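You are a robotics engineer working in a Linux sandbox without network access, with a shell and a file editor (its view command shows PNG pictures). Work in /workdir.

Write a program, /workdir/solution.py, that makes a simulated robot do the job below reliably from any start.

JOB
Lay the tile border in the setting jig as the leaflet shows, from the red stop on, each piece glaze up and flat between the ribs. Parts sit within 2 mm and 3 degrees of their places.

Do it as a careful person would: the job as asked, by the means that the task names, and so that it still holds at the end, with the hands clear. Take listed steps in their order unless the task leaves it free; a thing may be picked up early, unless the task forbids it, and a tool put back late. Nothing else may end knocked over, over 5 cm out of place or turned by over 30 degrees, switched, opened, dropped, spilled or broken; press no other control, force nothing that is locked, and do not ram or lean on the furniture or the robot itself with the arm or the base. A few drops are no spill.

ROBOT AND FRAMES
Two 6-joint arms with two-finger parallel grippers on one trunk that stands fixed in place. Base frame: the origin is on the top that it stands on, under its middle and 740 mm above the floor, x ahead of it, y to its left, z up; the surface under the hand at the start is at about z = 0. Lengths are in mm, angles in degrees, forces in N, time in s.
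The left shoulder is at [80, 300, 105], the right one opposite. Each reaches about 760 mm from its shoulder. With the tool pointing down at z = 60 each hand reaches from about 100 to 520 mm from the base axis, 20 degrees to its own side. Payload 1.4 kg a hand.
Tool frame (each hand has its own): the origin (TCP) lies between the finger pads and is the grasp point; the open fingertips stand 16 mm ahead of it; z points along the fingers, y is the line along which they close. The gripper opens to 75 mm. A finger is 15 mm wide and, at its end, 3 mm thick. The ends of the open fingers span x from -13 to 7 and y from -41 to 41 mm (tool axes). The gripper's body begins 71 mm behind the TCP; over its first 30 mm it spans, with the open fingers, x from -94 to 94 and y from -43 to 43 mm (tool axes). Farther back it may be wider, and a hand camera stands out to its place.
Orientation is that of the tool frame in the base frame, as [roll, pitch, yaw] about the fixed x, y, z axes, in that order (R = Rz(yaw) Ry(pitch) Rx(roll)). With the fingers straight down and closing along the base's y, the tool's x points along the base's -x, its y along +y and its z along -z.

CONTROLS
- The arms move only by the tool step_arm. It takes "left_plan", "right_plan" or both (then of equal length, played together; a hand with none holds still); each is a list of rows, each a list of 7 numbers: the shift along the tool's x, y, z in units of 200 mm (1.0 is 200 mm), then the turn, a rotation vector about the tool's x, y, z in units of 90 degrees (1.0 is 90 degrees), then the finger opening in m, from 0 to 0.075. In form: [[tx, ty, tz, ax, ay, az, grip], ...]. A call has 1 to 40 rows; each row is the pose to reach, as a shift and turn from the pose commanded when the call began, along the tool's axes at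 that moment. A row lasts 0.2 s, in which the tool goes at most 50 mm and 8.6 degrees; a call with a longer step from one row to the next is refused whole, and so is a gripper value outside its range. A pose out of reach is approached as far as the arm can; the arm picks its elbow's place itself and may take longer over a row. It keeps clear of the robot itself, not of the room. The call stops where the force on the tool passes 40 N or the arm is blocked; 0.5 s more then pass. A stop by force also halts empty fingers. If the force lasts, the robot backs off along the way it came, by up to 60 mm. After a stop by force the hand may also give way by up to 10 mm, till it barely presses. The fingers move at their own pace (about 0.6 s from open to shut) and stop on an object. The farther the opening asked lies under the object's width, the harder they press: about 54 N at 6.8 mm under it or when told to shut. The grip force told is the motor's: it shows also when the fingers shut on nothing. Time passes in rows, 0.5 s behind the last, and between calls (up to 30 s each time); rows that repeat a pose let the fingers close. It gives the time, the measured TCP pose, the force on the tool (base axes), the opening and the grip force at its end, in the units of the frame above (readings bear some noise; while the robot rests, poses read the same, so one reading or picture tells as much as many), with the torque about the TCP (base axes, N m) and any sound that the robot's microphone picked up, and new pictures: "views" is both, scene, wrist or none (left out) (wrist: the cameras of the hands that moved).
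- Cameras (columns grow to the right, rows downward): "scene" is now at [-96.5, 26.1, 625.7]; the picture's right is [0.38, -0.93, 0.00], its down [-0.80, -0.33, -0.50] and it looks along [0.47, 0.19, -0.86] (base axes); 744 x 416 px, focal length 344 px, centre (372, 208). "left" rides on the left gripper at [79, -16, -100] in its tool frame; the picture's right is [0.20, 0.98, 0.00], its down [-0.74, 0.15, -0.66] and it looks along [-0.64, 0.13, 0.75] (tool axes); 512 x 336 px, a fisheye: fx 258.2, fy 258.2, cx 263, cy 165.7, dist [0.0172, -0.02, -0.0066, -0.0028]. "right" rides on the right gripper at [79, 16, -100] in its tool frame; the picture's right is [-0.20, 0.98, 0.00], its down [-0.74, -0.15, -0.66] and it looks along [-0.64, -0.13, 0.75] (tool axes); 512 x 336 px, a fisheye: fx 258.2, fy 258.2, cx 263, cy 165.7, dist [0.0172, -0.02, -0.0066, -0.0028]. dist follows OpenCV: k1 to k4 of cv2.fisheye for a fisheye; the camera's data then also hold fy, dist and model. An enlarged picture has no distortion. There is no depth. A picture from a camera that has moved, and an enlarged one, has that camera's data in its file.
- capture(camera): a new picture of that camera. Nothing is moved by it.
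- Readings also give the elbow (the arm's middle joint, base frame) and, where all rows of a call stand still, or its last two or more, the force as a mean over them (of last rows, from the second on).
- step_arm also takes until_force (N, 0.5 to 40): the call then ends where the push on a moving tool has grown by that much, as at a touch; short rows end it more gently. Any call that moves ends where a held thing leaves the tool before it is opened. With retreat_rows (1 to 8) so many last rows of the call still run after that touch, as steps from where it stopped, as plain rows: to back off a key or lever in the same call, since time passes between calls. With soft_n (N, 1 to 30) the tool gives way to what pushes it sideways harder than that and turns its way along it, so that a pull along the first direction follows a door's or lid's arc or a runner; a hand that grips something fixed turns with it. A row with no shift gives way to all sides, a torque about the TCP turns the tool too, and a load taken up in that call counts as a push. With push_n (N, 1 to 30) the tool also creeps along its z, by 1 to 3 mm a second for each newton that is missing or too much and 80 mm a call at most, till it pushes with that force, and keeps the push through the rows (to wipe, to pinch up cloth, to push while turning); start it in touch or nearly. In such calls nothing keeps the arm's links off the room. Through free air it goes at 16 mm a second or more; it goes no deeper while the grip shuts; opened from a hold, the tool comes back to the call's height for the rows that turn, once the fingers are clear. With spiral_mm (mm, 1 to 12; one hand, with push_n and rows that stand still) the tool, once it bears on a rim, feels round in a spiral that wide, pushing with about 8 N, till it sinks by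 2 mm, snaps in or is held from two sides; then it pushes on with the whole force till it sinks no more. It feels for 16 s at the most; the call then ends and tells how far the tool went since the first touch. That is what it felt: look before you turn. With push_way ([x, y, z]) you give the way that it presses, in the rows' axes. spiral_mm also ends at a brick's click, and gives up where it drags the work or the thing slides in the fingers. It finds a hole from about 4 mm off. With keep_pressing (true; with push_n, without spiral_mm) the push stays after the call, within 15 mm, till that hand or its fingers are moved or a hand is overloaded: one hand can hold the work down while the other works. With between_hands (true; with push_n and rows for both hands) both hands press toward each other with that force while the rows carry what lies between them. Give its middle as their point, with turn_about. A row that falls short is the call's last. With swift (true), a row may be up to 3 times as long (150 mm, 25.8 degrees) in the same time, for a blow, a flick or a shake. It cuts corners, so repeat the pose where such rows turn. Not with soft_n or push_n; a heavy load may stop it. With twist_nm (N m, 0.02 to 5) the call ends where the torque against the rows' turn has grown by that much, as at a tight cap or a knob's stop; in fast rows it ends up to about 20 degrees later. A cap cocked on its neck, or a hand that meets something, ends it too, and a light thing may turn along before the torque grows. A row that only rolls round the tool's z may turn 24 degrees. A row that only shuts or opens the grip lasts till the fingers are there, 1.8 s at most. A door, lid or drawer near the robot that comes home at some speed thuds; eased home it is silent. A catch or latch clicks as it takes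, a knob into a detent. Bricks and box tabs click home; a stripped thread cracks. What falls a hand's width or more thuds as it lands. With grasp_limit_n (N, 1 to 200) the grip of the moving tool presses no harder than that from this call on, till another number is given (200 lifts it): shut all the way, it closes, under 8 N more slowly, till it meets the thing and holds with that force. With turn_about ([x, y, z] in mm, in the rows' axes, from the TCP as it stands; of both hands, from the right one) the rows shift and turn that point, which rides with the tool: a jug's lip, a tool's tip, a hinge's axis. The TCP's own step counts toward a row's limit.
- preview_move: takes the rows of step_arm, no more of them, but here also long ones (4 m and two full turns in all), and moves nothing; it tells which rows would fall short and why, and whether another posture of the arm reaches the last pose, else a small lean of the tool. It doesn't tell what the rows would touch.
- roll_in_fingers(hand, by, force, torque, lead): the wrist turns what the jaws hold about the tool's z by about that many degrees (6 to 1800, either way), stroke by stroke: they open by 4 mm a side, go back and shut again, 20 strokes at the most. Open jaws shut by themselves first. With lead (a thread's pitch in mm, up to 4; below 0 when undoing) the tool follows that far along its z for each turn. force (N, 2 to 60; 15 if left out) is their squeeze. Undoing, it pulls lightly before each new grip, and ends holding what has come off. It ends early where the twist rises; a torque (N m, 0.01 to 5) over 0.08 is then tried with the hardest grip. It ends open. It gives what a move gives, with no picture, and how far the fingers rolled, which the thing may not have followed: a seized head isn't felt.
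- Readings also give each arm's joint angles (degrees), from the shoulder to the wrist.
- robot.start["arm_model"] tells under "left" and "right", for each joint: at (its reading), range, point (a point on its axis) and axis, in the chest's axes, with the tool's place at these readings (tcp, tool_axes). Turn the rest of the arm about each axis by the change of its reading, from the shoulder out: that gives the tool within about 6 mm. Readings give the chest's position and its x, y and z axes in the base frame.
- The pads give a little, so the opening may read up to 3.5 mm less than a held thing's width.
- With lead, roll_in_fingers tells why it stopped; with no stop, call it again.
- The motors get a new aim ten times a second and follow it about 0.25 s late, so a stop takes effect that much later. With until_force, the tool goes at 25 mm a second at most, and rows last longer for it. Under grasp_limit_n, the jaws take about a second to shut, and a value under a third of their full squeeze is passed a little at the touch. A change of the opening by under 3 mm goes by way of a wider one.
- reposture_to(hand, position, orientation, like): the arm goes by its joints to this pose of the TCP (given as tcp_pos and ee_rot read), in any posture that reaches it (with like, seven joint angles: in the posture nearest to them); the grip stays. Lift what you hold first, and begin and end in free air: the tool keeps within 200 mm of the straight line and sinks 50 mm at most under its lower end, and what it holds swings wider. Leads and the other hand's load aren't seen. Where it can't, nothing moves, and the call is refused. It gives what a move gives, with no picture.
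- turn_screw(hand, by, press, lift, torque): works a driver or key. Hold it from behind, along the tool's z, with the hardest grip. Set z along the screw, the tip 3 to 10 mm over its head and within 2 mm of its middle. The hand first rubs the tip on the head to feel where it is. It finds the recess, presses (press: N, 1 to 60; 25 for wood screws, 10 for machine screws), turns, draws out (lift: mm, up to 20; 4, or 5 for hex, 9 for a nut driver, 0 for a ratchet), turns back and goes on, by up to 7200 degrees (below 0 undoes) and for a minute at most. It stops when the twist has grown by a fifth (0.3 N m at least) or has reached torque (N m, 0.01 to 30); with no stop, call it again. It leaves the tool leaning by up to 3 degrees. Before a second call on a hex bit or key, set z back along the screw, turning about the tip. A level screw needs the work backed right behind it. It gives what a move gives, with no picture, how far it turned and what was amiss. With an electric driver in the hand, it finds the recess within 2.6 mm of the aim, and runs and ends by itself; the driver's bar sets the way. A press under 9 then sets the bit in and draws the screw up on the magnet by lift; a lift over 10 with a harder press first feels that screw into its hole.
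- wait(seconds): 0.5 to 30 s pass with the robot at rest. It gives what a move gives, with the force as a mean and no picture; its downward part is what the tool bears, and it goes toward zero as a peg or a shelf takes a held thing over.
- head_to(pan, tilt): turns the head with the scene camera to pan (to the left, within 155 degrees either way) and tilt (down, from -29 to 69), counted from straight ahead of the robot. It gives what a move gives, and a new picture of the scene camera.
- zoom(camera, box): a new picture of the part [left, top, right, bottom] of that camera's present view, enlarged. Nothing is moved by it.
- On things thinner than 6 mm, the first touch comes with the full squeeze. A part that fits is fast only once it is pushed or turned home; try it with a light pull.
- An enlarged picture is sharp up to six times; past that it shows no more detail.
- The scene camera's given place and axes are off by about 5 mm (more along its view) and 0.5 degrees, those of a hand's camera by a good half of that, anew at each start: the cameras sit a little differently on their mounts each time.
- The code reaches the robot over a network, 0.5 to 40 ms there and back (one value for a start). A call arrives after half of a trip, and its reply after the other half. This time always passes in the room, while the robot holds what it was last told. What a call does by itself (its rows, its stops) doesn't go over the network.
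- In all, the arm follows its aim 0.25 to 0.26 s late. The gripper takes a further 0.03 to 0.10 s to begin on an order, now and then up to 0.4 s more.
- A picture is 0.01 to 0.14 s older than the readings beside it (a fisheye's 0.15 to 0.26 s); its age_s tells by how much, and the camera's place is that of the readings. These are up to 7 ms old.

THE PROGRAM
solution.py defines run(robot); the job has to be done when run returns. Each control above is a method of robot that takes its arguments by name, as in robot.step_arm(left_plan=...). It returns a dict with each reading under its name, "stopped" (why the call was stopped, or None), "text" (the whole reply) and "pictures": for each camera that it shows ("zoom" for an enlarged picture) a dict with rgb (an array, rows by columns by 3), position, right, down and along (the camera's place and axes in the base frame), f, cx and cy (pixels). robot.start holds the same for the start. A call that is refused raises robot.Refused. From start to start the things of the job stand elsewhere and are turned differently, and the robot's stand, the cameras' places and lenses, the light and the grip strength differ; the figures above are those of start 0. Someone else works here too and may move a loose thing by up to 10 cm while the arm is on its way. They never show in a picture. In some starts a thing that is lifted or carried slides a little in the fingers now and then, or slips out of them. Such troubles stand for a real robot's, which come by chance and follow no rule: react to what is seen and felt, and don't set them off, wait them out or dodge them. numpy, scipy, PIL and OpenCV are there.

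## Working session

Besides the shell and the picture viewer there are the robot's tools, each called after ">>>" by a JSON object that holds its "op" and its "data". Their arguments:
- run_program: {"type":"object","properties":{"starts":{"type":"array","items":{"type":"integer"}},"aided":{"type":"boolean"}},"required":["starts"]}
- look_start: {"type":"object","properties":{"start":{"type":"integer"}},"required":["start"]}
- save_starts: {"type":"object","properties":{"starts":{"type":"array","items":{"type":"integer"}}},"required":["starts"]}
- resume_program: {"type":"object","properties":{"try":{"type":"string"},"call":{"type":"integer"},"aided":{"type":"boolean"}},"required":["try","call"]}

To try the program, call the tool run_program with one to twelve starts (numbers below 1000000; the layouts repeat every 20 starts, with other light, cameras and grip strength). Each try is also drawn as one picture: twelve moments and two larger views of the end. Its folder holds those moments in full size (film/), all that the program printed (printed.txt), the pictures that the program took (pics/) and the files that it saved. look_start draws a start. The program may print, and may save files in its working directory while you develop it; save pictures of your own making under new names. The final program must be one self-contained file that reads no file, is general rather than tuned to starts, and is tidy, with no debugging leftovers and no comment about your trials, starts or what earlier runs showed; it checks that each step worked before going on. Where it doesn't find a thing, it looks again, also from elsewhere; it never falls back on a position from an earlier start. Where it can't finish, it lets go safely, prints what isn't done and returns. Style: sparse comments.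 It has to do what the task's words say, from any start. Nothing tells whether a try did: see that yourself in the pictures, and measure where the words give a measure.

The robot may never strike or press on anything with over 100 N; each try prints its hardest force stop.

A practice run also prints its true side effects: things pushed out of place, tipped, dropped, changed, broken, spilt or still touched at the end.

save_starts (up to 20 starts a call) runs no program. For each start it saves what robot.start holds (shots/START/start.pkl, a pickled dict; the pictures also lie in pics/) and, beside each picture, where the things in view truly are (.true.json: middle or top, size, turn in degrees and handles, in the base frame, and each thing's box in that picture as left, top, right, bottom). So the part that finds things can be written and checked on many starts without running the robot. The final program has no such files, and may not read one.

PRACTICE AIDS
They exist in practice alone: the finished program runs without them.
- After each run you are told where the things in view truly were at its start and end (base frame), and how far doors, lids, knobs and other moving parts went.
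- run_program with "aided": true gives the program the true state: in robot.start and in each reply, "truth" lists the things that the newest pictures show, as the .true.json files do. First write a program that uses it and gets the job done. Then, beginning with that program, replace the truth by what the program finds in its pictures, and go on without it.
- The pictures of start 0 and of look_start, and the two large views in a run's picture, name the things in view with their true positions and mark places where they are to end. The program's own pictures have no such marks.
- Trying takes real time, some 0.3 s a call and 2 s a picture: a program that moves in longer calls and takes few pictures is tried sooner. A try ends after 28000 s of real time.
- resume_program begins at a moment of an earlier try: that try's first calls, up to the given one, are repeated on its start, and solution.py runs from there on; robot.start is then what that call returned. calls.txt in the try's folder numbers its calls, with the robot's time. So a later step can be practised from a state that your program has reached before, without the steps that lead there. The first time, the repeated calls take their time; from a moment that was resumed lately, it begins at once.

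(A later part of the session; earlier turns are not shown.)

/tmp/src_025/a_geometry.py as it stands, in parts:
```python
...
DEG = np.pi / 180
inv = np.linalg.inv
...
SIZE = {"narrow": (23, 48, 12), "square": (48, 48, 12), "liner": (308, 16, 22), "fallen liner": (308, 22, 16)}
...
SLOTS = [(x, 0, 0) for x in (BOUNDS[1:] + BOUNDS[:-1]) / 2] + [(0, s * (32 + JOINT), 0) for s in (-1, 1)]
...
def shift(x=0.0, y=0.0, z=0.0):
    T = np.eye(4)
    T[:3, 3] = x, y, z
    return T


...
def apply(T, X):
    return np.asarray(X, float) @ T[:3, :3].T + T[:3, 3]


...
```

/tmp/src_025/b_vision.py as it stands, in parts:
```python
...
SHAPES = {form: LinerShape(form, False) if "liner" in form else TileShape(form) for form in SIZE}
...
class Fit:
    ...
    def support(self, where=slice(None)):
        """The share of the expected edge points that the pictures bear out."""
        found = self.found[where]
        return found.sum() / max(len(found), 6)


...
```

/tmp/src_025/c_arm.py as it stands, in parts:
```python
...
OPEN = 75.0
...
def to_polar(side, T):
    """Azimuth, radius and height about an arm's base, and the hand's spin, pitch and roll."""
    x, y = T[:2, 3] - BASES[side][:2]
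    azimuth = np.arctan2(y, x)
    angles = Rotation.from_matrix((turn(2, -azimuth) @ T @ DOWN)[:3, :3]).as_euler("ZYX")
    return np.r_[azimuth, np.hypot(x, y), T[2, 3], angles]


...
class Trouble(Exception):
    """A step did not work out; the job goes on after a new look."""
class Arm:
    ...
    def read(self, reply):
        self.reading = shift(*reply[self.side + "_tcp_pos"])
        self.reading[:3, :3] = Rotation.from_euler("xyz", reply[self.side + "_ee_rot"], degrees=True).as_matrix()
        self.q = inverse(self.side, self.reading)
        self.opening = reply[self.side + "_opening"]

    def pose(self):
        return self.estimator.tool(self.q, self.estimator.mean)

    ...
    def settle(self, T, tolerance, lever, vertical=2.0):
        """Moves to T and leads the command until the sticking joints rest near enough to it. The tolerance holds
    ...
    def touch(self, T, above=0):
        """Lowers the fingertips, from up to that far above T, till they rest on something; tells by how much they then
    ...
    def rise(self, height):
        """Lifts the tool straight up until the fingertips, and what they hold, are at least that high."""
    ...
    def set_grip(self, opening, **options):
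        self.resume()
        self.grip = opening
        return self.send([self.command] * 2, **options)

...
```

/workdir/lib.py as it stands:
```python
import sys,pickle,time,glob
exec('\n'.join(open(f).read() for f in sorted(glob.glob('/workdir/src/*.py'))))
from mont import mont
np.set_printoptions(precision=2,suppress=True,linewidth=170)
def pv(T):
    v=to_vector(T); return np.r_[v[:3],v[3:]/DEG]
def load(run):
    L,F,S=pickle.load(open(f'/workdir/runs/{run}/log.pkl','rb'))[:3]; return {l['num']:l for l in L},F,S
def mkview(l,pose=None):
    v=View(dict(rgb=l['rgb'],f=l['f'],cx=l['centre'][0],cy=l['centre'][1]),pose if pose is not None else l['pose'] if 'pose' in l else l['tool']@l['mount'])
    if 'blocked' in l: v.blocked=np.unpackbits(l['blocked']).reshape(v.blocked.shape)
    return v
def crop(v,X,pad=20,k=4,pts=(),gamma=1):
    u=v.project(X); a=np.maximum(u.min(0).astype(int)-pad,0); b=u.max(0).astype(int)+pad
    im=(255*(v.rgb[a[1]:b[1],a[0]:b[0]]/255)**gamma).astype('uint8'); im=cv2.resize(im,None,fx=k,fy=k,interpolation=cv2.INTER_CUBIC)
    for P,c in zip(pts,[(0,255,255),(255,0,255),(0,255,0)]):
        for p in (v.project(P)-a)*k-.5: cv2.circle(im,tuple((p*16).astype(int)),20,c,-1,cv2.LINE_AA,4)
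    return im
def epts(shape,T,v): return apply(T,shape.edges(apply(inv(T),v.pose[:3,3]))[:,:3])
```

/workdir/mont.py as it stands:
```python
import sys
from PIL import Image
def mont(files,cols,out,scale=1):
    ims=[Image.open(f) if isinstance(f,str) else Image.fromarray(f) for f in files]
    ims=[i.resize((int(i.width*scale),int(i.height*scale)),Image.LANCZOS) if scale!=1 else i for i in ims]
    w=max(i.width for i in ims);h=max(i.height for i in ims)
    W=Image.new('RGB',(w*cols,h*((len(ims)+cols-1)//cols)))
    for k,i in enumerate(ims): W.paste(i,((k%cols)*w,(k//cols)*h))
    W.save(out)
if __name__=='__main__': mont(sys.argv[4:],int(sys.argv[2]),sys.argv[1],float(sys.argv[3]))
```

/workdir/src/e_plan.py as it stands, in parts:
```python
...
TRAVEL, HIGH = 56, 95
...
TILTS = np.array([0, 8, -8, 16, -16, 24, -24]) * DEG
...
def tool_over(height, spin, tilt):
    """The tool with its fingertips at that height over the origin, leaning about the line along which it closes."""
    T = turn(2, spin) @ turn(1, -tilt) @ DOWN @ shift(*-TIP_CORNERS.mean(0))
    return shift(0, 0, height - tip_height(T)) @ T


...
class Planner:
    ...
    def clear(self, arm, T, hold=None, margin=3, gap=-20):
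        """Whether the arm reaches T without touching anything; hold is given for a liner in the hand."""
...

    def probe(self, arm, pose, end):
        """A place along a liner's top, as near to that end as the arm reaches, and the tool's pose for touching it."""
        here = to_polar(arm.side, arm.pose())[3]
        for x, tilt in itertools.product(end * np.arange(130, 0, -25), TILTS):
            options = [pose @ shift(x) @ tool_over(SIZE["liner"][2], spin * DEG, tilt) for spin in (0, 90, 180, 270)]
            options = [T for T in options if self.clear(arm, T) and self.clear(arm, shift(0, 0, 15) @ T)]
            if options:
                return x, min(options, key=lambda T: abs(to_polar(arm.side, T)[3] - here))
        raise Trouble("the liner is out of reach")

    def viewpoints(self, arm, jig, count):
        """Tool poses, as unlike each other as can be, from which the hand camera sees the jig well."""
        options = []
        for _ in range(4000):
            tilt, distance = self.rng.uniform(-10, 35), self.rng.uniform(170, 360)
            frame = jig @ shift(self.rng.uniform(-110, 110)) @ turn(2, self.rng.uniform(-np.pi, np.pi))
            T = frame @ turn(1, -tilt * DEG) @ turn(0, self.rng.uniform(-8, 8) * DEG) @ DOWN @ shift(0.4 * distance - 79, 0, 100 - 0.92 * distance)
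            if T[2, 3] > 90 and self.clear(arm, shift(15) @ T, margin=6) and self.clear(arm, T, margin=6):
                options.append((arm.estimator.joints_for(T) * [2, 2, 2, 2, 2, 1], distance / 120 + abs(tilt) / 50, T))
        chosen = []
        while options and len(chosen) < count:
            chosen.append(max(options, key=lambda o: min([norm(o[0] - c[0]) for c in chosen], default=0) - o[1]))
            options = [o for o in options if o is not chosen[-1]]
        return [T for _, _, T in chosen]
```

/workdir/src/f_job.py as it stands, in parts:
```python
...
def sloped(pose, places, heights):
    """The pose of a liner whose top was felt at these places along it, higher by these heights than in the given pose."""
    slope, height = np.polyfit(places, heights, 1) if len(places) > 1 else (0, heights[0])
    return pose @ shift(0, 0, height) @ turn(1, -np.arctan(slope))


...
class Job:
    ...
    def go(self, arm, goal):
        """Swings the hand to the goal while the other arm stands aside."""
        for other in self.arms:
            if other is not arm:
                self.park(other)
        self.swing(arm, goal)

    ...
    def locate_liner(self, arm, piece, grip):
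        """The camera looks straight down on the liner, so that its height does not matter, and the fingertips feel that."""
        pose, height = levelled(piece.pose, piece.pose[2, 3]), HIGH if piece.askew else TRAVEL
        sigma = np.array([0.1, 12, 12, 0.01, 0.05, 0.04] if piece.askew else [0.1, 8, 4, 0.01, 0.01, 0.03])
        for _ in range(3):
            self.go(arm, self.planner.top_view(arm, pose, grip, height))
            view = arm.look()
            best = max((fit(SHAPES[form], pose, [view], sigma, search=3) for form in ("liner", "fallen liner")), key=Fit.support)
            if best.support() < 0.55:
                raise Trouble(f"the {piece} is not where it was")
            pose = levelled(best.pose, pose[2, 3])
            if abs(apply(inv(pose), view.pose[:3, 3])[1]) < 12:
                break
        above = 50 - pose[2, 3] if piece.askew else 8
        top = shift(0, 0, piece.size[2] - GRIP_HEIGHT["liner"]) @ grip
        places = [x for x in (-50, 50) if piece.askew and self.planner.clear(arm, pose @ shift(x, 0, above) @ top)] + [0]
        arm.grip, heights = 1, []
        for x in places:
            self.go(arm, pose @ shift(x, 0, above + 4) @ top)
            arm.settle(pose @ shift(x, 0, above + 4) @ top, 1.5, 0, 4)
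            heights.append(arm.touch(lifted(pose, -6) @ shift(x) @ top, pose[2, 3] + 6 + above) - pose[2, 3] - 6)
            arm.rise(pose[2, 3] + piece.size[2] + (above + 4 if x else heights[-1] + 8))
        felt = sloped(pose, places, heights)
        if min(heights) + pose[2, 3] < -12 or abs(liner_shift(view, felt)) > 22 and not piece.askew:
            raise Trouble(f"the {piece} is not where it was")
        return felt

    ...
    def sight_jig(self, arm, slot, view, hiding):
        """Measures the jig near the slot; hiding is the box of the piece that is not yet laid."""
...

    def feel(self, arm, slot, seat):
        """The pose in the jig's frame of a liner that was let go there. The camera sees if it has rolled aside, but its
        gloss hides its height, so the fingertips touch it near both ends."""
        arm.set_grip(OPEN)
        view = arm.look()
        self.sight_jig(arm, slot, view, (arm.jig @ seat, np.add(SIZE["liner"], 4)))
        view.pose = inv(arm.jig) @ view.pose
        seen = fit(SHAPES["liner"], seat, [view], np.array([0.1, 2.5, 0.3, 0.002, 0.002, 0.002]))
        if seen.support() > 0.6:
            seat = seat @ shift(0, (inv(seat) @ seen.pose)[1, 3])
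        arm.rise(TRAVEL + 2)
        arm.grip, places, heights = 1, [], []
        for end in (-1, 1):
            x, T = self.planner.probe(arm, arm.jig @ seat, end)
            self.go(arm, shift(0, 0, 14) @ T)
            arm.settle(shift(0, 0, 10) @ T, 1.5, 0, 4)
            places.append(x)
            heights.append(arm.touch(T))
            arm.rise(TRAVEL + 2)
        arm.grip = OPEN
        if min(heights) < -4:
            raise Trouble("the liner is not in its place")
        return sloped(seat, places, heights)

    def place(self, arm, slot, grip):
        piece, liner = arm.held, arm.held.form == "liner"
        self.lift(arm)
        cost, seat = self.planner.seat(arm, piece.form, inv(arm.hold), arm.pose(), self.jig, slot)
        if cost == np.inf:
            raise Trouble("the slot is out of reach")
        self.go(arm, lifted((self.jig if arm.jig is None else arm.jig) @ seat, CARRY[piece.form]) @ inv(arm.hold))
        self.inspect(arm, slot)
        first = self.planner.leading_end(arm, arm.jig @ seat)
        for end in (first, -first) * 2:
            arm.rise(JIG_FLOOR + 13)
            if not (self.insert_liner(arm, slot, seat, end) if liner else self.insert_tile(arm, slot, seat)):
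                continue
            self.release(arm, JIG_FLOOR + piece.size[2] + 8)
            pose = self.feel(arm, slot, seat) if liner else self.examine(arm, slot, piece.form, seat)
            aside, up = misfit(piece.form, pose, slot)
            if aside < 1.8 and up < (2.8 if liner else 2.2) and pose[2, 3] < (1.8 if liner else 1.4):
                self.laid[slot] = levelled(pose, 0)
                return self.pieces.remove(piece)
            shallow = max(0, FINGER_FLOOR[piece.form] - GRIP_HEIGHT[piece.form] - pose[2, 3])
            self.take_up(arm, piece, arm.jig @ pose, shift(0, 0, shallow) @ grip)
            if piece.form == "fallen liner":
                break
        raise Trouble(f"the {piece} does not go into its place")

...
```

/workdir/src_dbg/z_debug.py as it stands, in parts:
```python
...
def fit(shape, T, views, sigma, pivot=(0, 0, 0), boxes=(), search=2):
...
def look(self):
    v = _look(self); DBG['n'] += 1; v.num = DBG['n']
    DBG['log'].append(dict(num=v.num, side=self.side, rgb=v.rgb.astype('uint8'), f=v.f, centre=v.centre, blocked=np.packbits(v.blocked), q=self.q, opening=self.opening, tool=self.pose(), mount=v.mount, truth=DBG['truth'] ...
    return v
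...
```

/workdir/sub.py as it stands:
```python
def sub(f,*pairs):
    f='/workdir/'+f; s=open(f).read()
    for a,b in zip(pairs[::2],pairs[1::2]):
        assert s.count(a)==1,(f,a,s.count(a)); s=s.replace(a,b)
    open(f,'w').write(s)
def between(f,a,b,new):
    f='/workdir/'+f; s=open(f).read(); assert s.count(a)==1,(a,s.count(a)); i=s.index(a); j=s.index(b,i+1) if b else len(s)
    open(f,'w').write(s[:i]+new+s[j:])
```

```bash
cd /workdir && sed -i 's/abs(liner_shift(view, felt)) > 22/abs(liner_shift(view, felt)) > 32/' src/f_job.py && grep -h FEEL runs/025_*/dbg.txt | cut -c1-130; grep -h EXAMINE runs/025_*/dbg.txt | python -c "
import sys,re,numpy as np
R=[[float(x) for x in re.findall(r'-?\d+\.?\d*',l.split('EXAMINE')[1].split('TRUE')[0])] for l in sys.stdin]
R=np.array(R); np.set_printoptions(precision=2,suppress=True); print(len(R)); print(R.mean(0),R.std(0),R.min(0),R.max(0),sep='\n')"; cat runs/025_start20/calls.txt | tail -3; ls runs/025_start20/film | head -30
```

```text
[667]   FEEL ends [-1.03 -0.85] y -1.56 TRUE black pencil liner [0.  0.4] z[22.0, 44.0] mid 0.0 tilt 0
[797]   FEEL ends [-2.23 -1.79] y -0.22 TRUE black pencil liner [0.  0.6] z[22.0, 44.0] mid 0.0 tilt 0
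[854]   FEEL ends [-1.35 -1.2 ] y 0.99 TRUE black pencil liner [-0.78  0.35] z[22.0, 44.0] mid 0.0 tilt 0
[1095]   FEEL ends [-1.35 -0.93] y -0.35 TRUE black pencil liner [-0.22 -0.39] z[22.0, 44.0] mid 0.0 tilt 0
[808]   FEEL ends [ 0.55 -0.05] y 0.58 TRUE black pencil liner [-0.01 -0.45] z[22.0, 44.0] mid 0.0 tilt 0
[894]   FEEL ends [-0.14 -0.05] y -0.17 TRUE black pencil liner [0.01 0.45] z[22.0, 44.0] mid 0.0 tilt 0
[910]   FEEL ends [-0.65 -0.5 ] y 0.35 TRUE black pencil liner [0.  0.4] z[22.0, 44.0] mid 0.0 tilt 0
[1083]   FEEL ends [0.2  0.84] y 1.88 TRUE black pencil liner [ 0.  -0.4] z[22.0, 44.0] mid 0.0 tilt 0
[1150]   FEEL ends [0.14 0.72] y 1.81 TRUE black pencil liner [0.  0.6] z[22.0, 44.0] mid 0.0 tilt 0
[1214]   FEEL ends [0.32 1.03] y 1.91 TRUE black pencil liner [ 1.  -0.4] z[22.0, 44.0] mid 0.0 tilt 0
[1277]   FEEL ends [0.48 0.78] y 1.62 TRUE black pencil liner [ 0.  -0.4] z[22.0, 44.0] mid 0.0 tilt 0
[666]   FEEL ends [-1.15 -1.46] y 0.35 TRUE black pencil liner [0.  0.4] z[22.0, 44.0] mid 0.0 tilt 0
[848]   FEEL ends [-0.97 -1.43] y 0.41 TRUE black pencil liner [0.  0.6] z[22.0, 44.0] mid 0.0 tilt 0
[617]   FEEL ends [-0.87 -1.42] y 1.05 TRUE black pencil liner [0.83 0.7 ] z[22.0, 44.0] mid 0.0 tilt 0
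[692]   FEEL ends [-0.82 -0.87] y -0.15 TRUE black pencil liner [ 0.15 -0.47] z[22.0, 44.0] mid 0.0 tilt 0
[631]   FEEL ends [-0.65 -1.15] y 0.50 TRUE black pencil liner [0.  0.4] z[22.0, 44.0] mid 0.0 tilt 0
[800]   FEEL ends [-1.35 -1.62] y -0.37 TRUE black pencil liner [ 0.  -0.4] z[22.0, 44.0] mid 0.0 tilt 0
[914]   FEEL ends [-0.89 -0.93] y 0.35 TRUE black pencil liner [0.46 0.05] z[22.0, 44.0] mid 0.0 tilt 0
[1096]   FEEL ends [-1.39 -1.37] y -0.52 TRUE black pencil liner [-0.46 -0.05] z[22.0, 44.0] mid 0.0 tilt 0
[932]   FEEL ends [-1.24 -0.89] y 1.29 TRUE black pencil liner [0.  0.4] z[22.0, 44.0] mid 0.0 tilt 0
[1097]   FEEL ends [-0.79 -0.61] y -0.06 TRUE black pencil liner [0.  0.6] z[22.0, 44.0] mid 0.0 tilt 0
[881]   FEEL ends [-1.1  -1.18] y 0.94 TRUE black pencil liner [-0.52 -0.21] z[22.0, 44.0] mid 0.0 tilt 0
[1060]   FEEL ends [-1.12 -1.03] y -0.54 TRUE black pencil liner [-0.11 -0.57] z[22.0, 44.0] mid 0.0 tilt 0
[697]   FEEL ends [-0.54 -0.74] y -0.34 TRUE black pencil liner [ 0.  -0.6] z[22.0, 44.0] mid 0.0 tilt 0
[876]   FEEL ends [-0.6  -0.86] y -0.35 TRUE black pencil liner [ 0.  -0.4] z[22.0, 44.0] mid 0.0 tilt 0
[936]   FEEL ends [-0.87 -1.59] y 0.35 TRUE black pencil liner [ 0.  -0.6] z[22.0, 44.0] mid 0.0 tilt 0
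[1148]   FEEL ends [-0.52 -0.94] y 1.66 TRUE black pencil liner [ 0.  -0.4] z[22.0, 44.0] mid 0.0 tilt 0
100
[ 0.06  0.02 -0.22  0.    0.08  0.01  0.55  0.15]
[0.48 0.39 0.65 0.62 1.1  0.27 0.31 0.76]
[-1.09 -0.87 -1.76 -2.12 -4.96 -1.19  0.04 -1.36]
[1.66 0.76 2.19 1.27 3.72 0.72 1.79 3.25]
471 803.1 s step_arm
472 807.7 s step_arm
473 809.6 s step_arm
00_0s.png
01_53s.png
02_76s.png
03_123s.png
04_160s.png
05_224s.png
06_279s.png
07_388s.png
08_479s.png
09_657s.png
10_719s.png
11_810s.png
```

```bash
cd /workdir && grep -hE 'FEEL|LAID [89]' runs/0{18,19,20,21,22,23,24}_*/dbg.txt | grep -v 'tilt 0' | cut -c1-150 | head -30; grep -B3 -E 'FEEL' runs/025_start23/dbg.txt | grep -c . ; grep -E 'fit#.* liner|FEEL' runs/025_start23/dbg.txt | tail -18 | cut -c1-150
```

```text
[617]   FEEL ends [1.51 1.38] TRUE black pencil liner [ 0.  -0.6] z[22.0, 47.0] tilt 15
[617] LAID 8 [-0.    0.52  0.    0.    0.    0.28] TRUE black pencil liner [ 0.  -0.6] z[22.0, 47.0] tilt 15
24
[1036]    fit#72 liner sup 0.68/19 [ 0.   -0.28  0.03  0.04 -0.41 -0.2 ]
[1036]    fit#72 liner sup 0.63/19 [-0.   -0.25  0.3   0.03 -1.1  -0.07]
[1038]    fit#73 liner sup 0.95/19 [-0.   -0.24  0.02  0.03 -0.22 -0.18]
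[1038]    fit#73 liner sup 0.95/19 [ 0.   -0.21  0.22  0.03 -0.35 -0.16]
[1063]    fit#74 liner sup 0.82/33 [-0.    2.24 -0.   -0.   -0.02 -0.08]
[1083]   FEEL ends [0.2  0.84] y 1.88 TRUE black pencil liner [ 0.  -0.4] z[22.0, 44.0] mid 0.0 tilt 0
[1105]    fit#75 liner sup 0.90/20 [-0.   -0.2   0.02  0.03 -0.49 -0.29]
[1105]    fit#75 liner sup 0.95/19 [-0.   -0.19  0.18  0.03 -1.13 -0.16]
[1128]    fit#76 liner sup 0.85/33 [ 0.    2.16 -0.01 -0.   -0.    0.04]
[1150]   FEEL ends [0.14 0.72] y 1.81 TRUE black pencil liner [0.  0.6] z[22.0, 44.0] mid 0.0 tilt 0
[1170]    fit#77 liner sup 0.95/20 [ 0.   -0.18  0.02  0.03  0.03 -0.01]
[1170]    fit#77 liner sup 0.95/20 [-0.   -0.16  0.15  0.02  0.23 -0.05]
[1194]    fit#78 liner sup 0.88/33 [ 0.    2.26 -0.01 -0.    0.01  0.03]
[1214]   FEEL ends [0.32 1.03] y 1.91 TRUE black pencil liner [ 1.  -0.4] z[22.0, 44.0] mid 0.0 tilt 0
[1234]    fit#79 liner sup 0.86/21 [-0.   -0.14  0.02  0.02 -0.09 -0.  ]
[1234]    fit#79 liner sup 0.86/21 [-0.   -0.13  0.15  0.02 -0.39  0.07]
[1256]    fit#80 liner sup 0.88/34 [ 0.    1.98 -0.   -0.   -0.    0.04]
[1277]   FEEL ends [0.48 0.78] y 1.62 TRUE black pencil liner [ 0.  -0.4] z[22.0, 44.0] mid 0.0 tilt 0
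```

```bash
cd /workdir && grep -lE 'FEEL.*tilt 15' runs/*/dbg.txt; grep -B12 -A3 -E 'FEEL.*tilt 15' runs/020_*/dbg.txt | cut -c1-170 | grep -v ' tv\| mv' | head; python - <<'E'
exec(open('/workdir/lib.py').read())
from PIL import Image
import re
ims=[]
for run,k in (('025_start23',74),('025_start38',80),('025_start20',None),('025_start22',None)):
    L,F,S=load(run)
    fs=[f for f in F if f[1]=='liner' and abs(f[5][1]-2.5)<1e-6]
    f=[x for x in fs if x[0]==k][0] if k else fs[0]
    v=mkview(L[f[0]],f[4][0][1]); T0=f[3]
    print(run,f[0],'eye in liner',apply(inv(T0),v.pose[:3,3]), pv(inv(T0)@f[-1]))
    X=apply(T0,[(x,y,z) for x in (-40,40) for y in (-14,14) for z in (0,22)])
    im=crop(v,X,10,3,[epts(SHAPES['liner'],T0,v),epts(SHAPES['liner'],f[-1],v)],0.7)
    im=cv2.resize(im,(int(im.shape[1]*700/im.shape[0]),700)); ims.append(im)
Image.fromarray(np.hstack(ims)).save('v/feel.png')
E
```

```text
runs/020_start13/dbg.txt
runs/020_start13/dbg.txt-[579]    fit#65 liner sup 0.80/60 [-5.16 -0.08  1.07  0.09  0.49 -0.02]
runs/020_start13/dbg.txt-[579]   inspect [-5.61  1.42 20.42  0.32  1.76  0.17] tips 9.2  [-5.2 -0.   0.5  0.   0.4 -0. ] TRUE black pencil liner [-4.   1.4] z[38.0, 68.0]
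runs/020_start13/dbg.txt-[582]   settle True 2 [-0.44 -0.48  0.27  0.   -0.01  0.15]
runs/020_start13/dbg.txt-[587]   settle True 4 [ 0.15  0.19  0.1   0.03  0.18 -0.06]
runs/020_start13/dbg.txt-[591]   sink 1 [ 2.32  0.49 -0.43 -0.32  1.08 -0.18]
runs/020_start13/dbg.txt-[591]   INSERT True [-0.81  0.62  4.41  0.34  1.08  0.13]
runs/020_start13/dbg.txt-[596]    fit#67 jig sup 0.82/144 [ 0.59 -0.2   0.24 -0.08  0.24  0.11]
runs/020_start13/dbg.txt-[603]    fit#68 jig sup 0.82/116 [ 0.27  0.43 -0.35  0.24 -0.16  0.27]
runs/020_start13/dbg.txt-[603]    fit#67 liner sup 0.71/51 [-0.    0.17 -3.18 -0.95  1.11  0.29]
runs/020_start13/dbg.txt-[603]   EXAMINE [-0.    0.52 -3.18 -0.95  1.11  0.29] [ 1.27 -0.06] TRUE black pencil liner [ 0.  -0.6] z[22.0, 47.0] tilt 15
025_start23 74 eye in liner [ 84.37  18.42 139.6 ] [-0.    2.24 -0.   -0.   -0.02 -0.08]
025_start38 80 eye in liner [-79.41 -15.32 147.3 ] [ 0.   -2.01 -0.01  0.   -0.01  0.07]
025_start20 64 eye in liner [-64.   -16.1  157.69] [ 0.   -1.91  0.    0.    0.01 -0.02]
025_start22 65 eye in liner [114.   -16.49 114.92] [ 0.   -0.22  0.02  0.   -0.02  0.05]
```

View /workdir/v/feel.png

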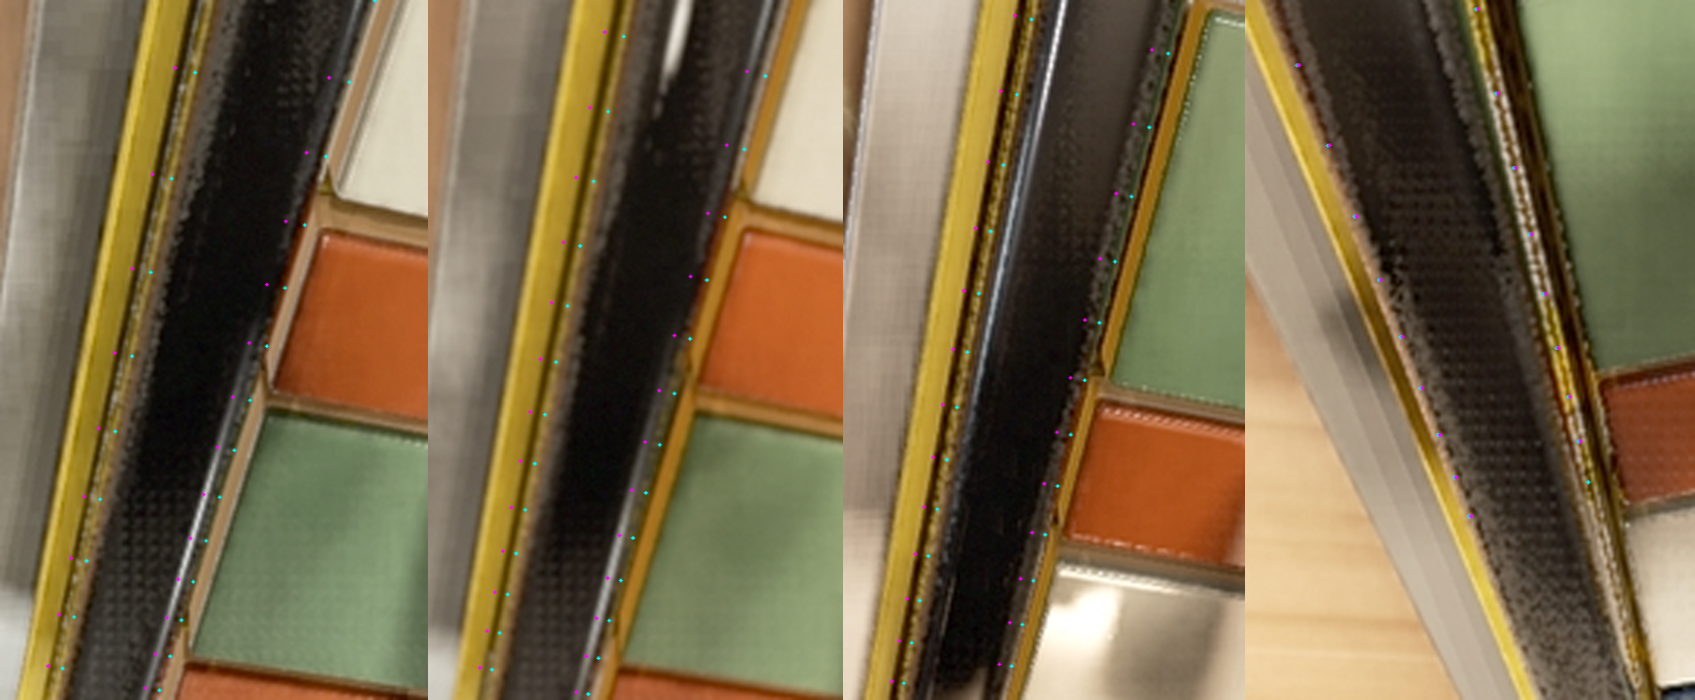

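```bash
cd /workdir && for d in runs/025_*; do grep -E 'EXAMINE|LAID [0-7]' $d/dbg.txt | awk -v d=$d '/EXAMINE/{if(p)print d, p; p=$0; next} {p=""}' | cut -c1-190; done; echo; grep -h 'LAID [0-7]' runs/025_*/dbg.txt | grep -v 'z\[22.0, 34.0\] mid 0.0 tilt 0' | cut -c1-170
```

```text
runs/025_start21 [404]   EXAMINE [-0.39 -0.72  0.6  -2.12  1.78  0.24] [0.83 2.24] TRUE green square tile [-0.32  0.09] z[22.0, 34.0] mid 0.0 tilt 0
runs/025_start29 [279]   EXAMINE [ 0.46 -0.09  1.37 -0.83 -1.34 -0.74] [0.79 2.28] TRUE white square tile [ 0.15 -0.54] z[22.0, 34.0] mid 0.0 tilt 0
runs/025_start38 [510]   EXAMINE [ 0.2  -0.53  2.15 -0.28 -4.96 -0.2 ] [0.57 3.25] TRUE orange narrow tile [-0.2  0. ] z[22.0, 34.0] mid 0.0 tilt 0
runs/025_start38 [545]   EXAMINE [-0.04 -0.51  2.19  0.3  -2.52  0.25] [0.56 2.82] TRUE orange narrow tile [-0.2  0. ] z[22.0, 34.0] mid 0.0 tilt 0
```

```bash
cd /workdir && python - <<'E'
from sub import *
between('src/e_plan.py','    def probe(self','    def viewpoints','''    def probe(self, arm, slots, y):
        """The first of these slots at which the arm can touch a laid liner and the tile beside it, and the two poses."""
        here = to_polar(arm.side, arm.pose())[3]
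        for slot, tilt in itertools.product(slots, TILTS):
            pairs = [[arm.jig @ shift(SLOTS[slot][0], aside) @ tool_over(SIZE[form][2], spin * DEG, tilt)
                      for aside, form in ((y, "liner"), (0, "square"))] for spin in (0, 90, 180, 270)]
            pairs = [pair for pair in pairs if all(self.clear(arm, shift(0, 0, z) @ T) for T in pair for z in (0, 15))]
            if pairs:
                return slot, min(pairs, key=lambda pair: abs(to_polar(arm.side, pair[0])[3] - here))
        raise Trouble("the liner is out of reach")

''')
between('src/f_job.py','    def feel(self','    def place(self','''    def tap(self, arm, T):
        """By how much the shut fingertips come to rest higher than at T."""
        self.go(arm, shift(0, 0, 14) @ T)
        arm.settle(shift(0, 0, 10) @ T, 1.5, 0, 4)
        height = arm.touch(T)
        arm.rise(TRAVEL + 2)
        return height

    def feel(self, arm, slot, seat):
        """The pose in the jig's frame of a liner that was let go there. The camera sees if it has rolled aside, but its
        gloss hides its height, so the fingertips compare that with the tiles' near both ends."""
        arm.set_grip(OPEN)
        view = arm.look()
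        self.sight_jig(arm, slot, view, (arm.jig @ seat, np.add(SIZE["liner"], 4)))
        view.pose = inv(arm.jig) @ view.pose
        seen = fit(SHAPES["liner"], seat, [view], np.array([0.1, 2.5, 0.3, 0.002, 0.002, 0.002]))
        aside = (inv(seat) @ seen.pose)[1, 3]
        if seen.support() > 0.6 and abs(aside) > 2.8:
            seat = seat @ shift(0, aside)
        arm.rise(TRAVEL + 2)
        arm.grip, places, heights = 1, [], []
        for slots in ((0, 1, 2, 3), (7, 6, 5, 4)):
            near, (on_liner, on_tile) = self.planner.probe(arm, slots, seat[1, 3])
            places.append(apply(inv(seat), SLOTS[near])[0])
            heights.append(self.tap(arm, on_liner) - self.tap(arm, on_tile))
        arm.grip = OPEN
        if min(heights) < -4:
            raise Trouble("the liner is not in its place")
        return sloped(seat, places, heights)

''')
sub('src/f_job.py','if aside < 1.8 and up < (2.8 if liner else 2.2) and pose[2, 3] < (1.8 if liner else 1.4):','if aside < 1.8 and up < 2.2 and pose[2, 3] < (1.0 if liner else 1.4):')
E
./build.sh dbg
```

```text
(no output)
```

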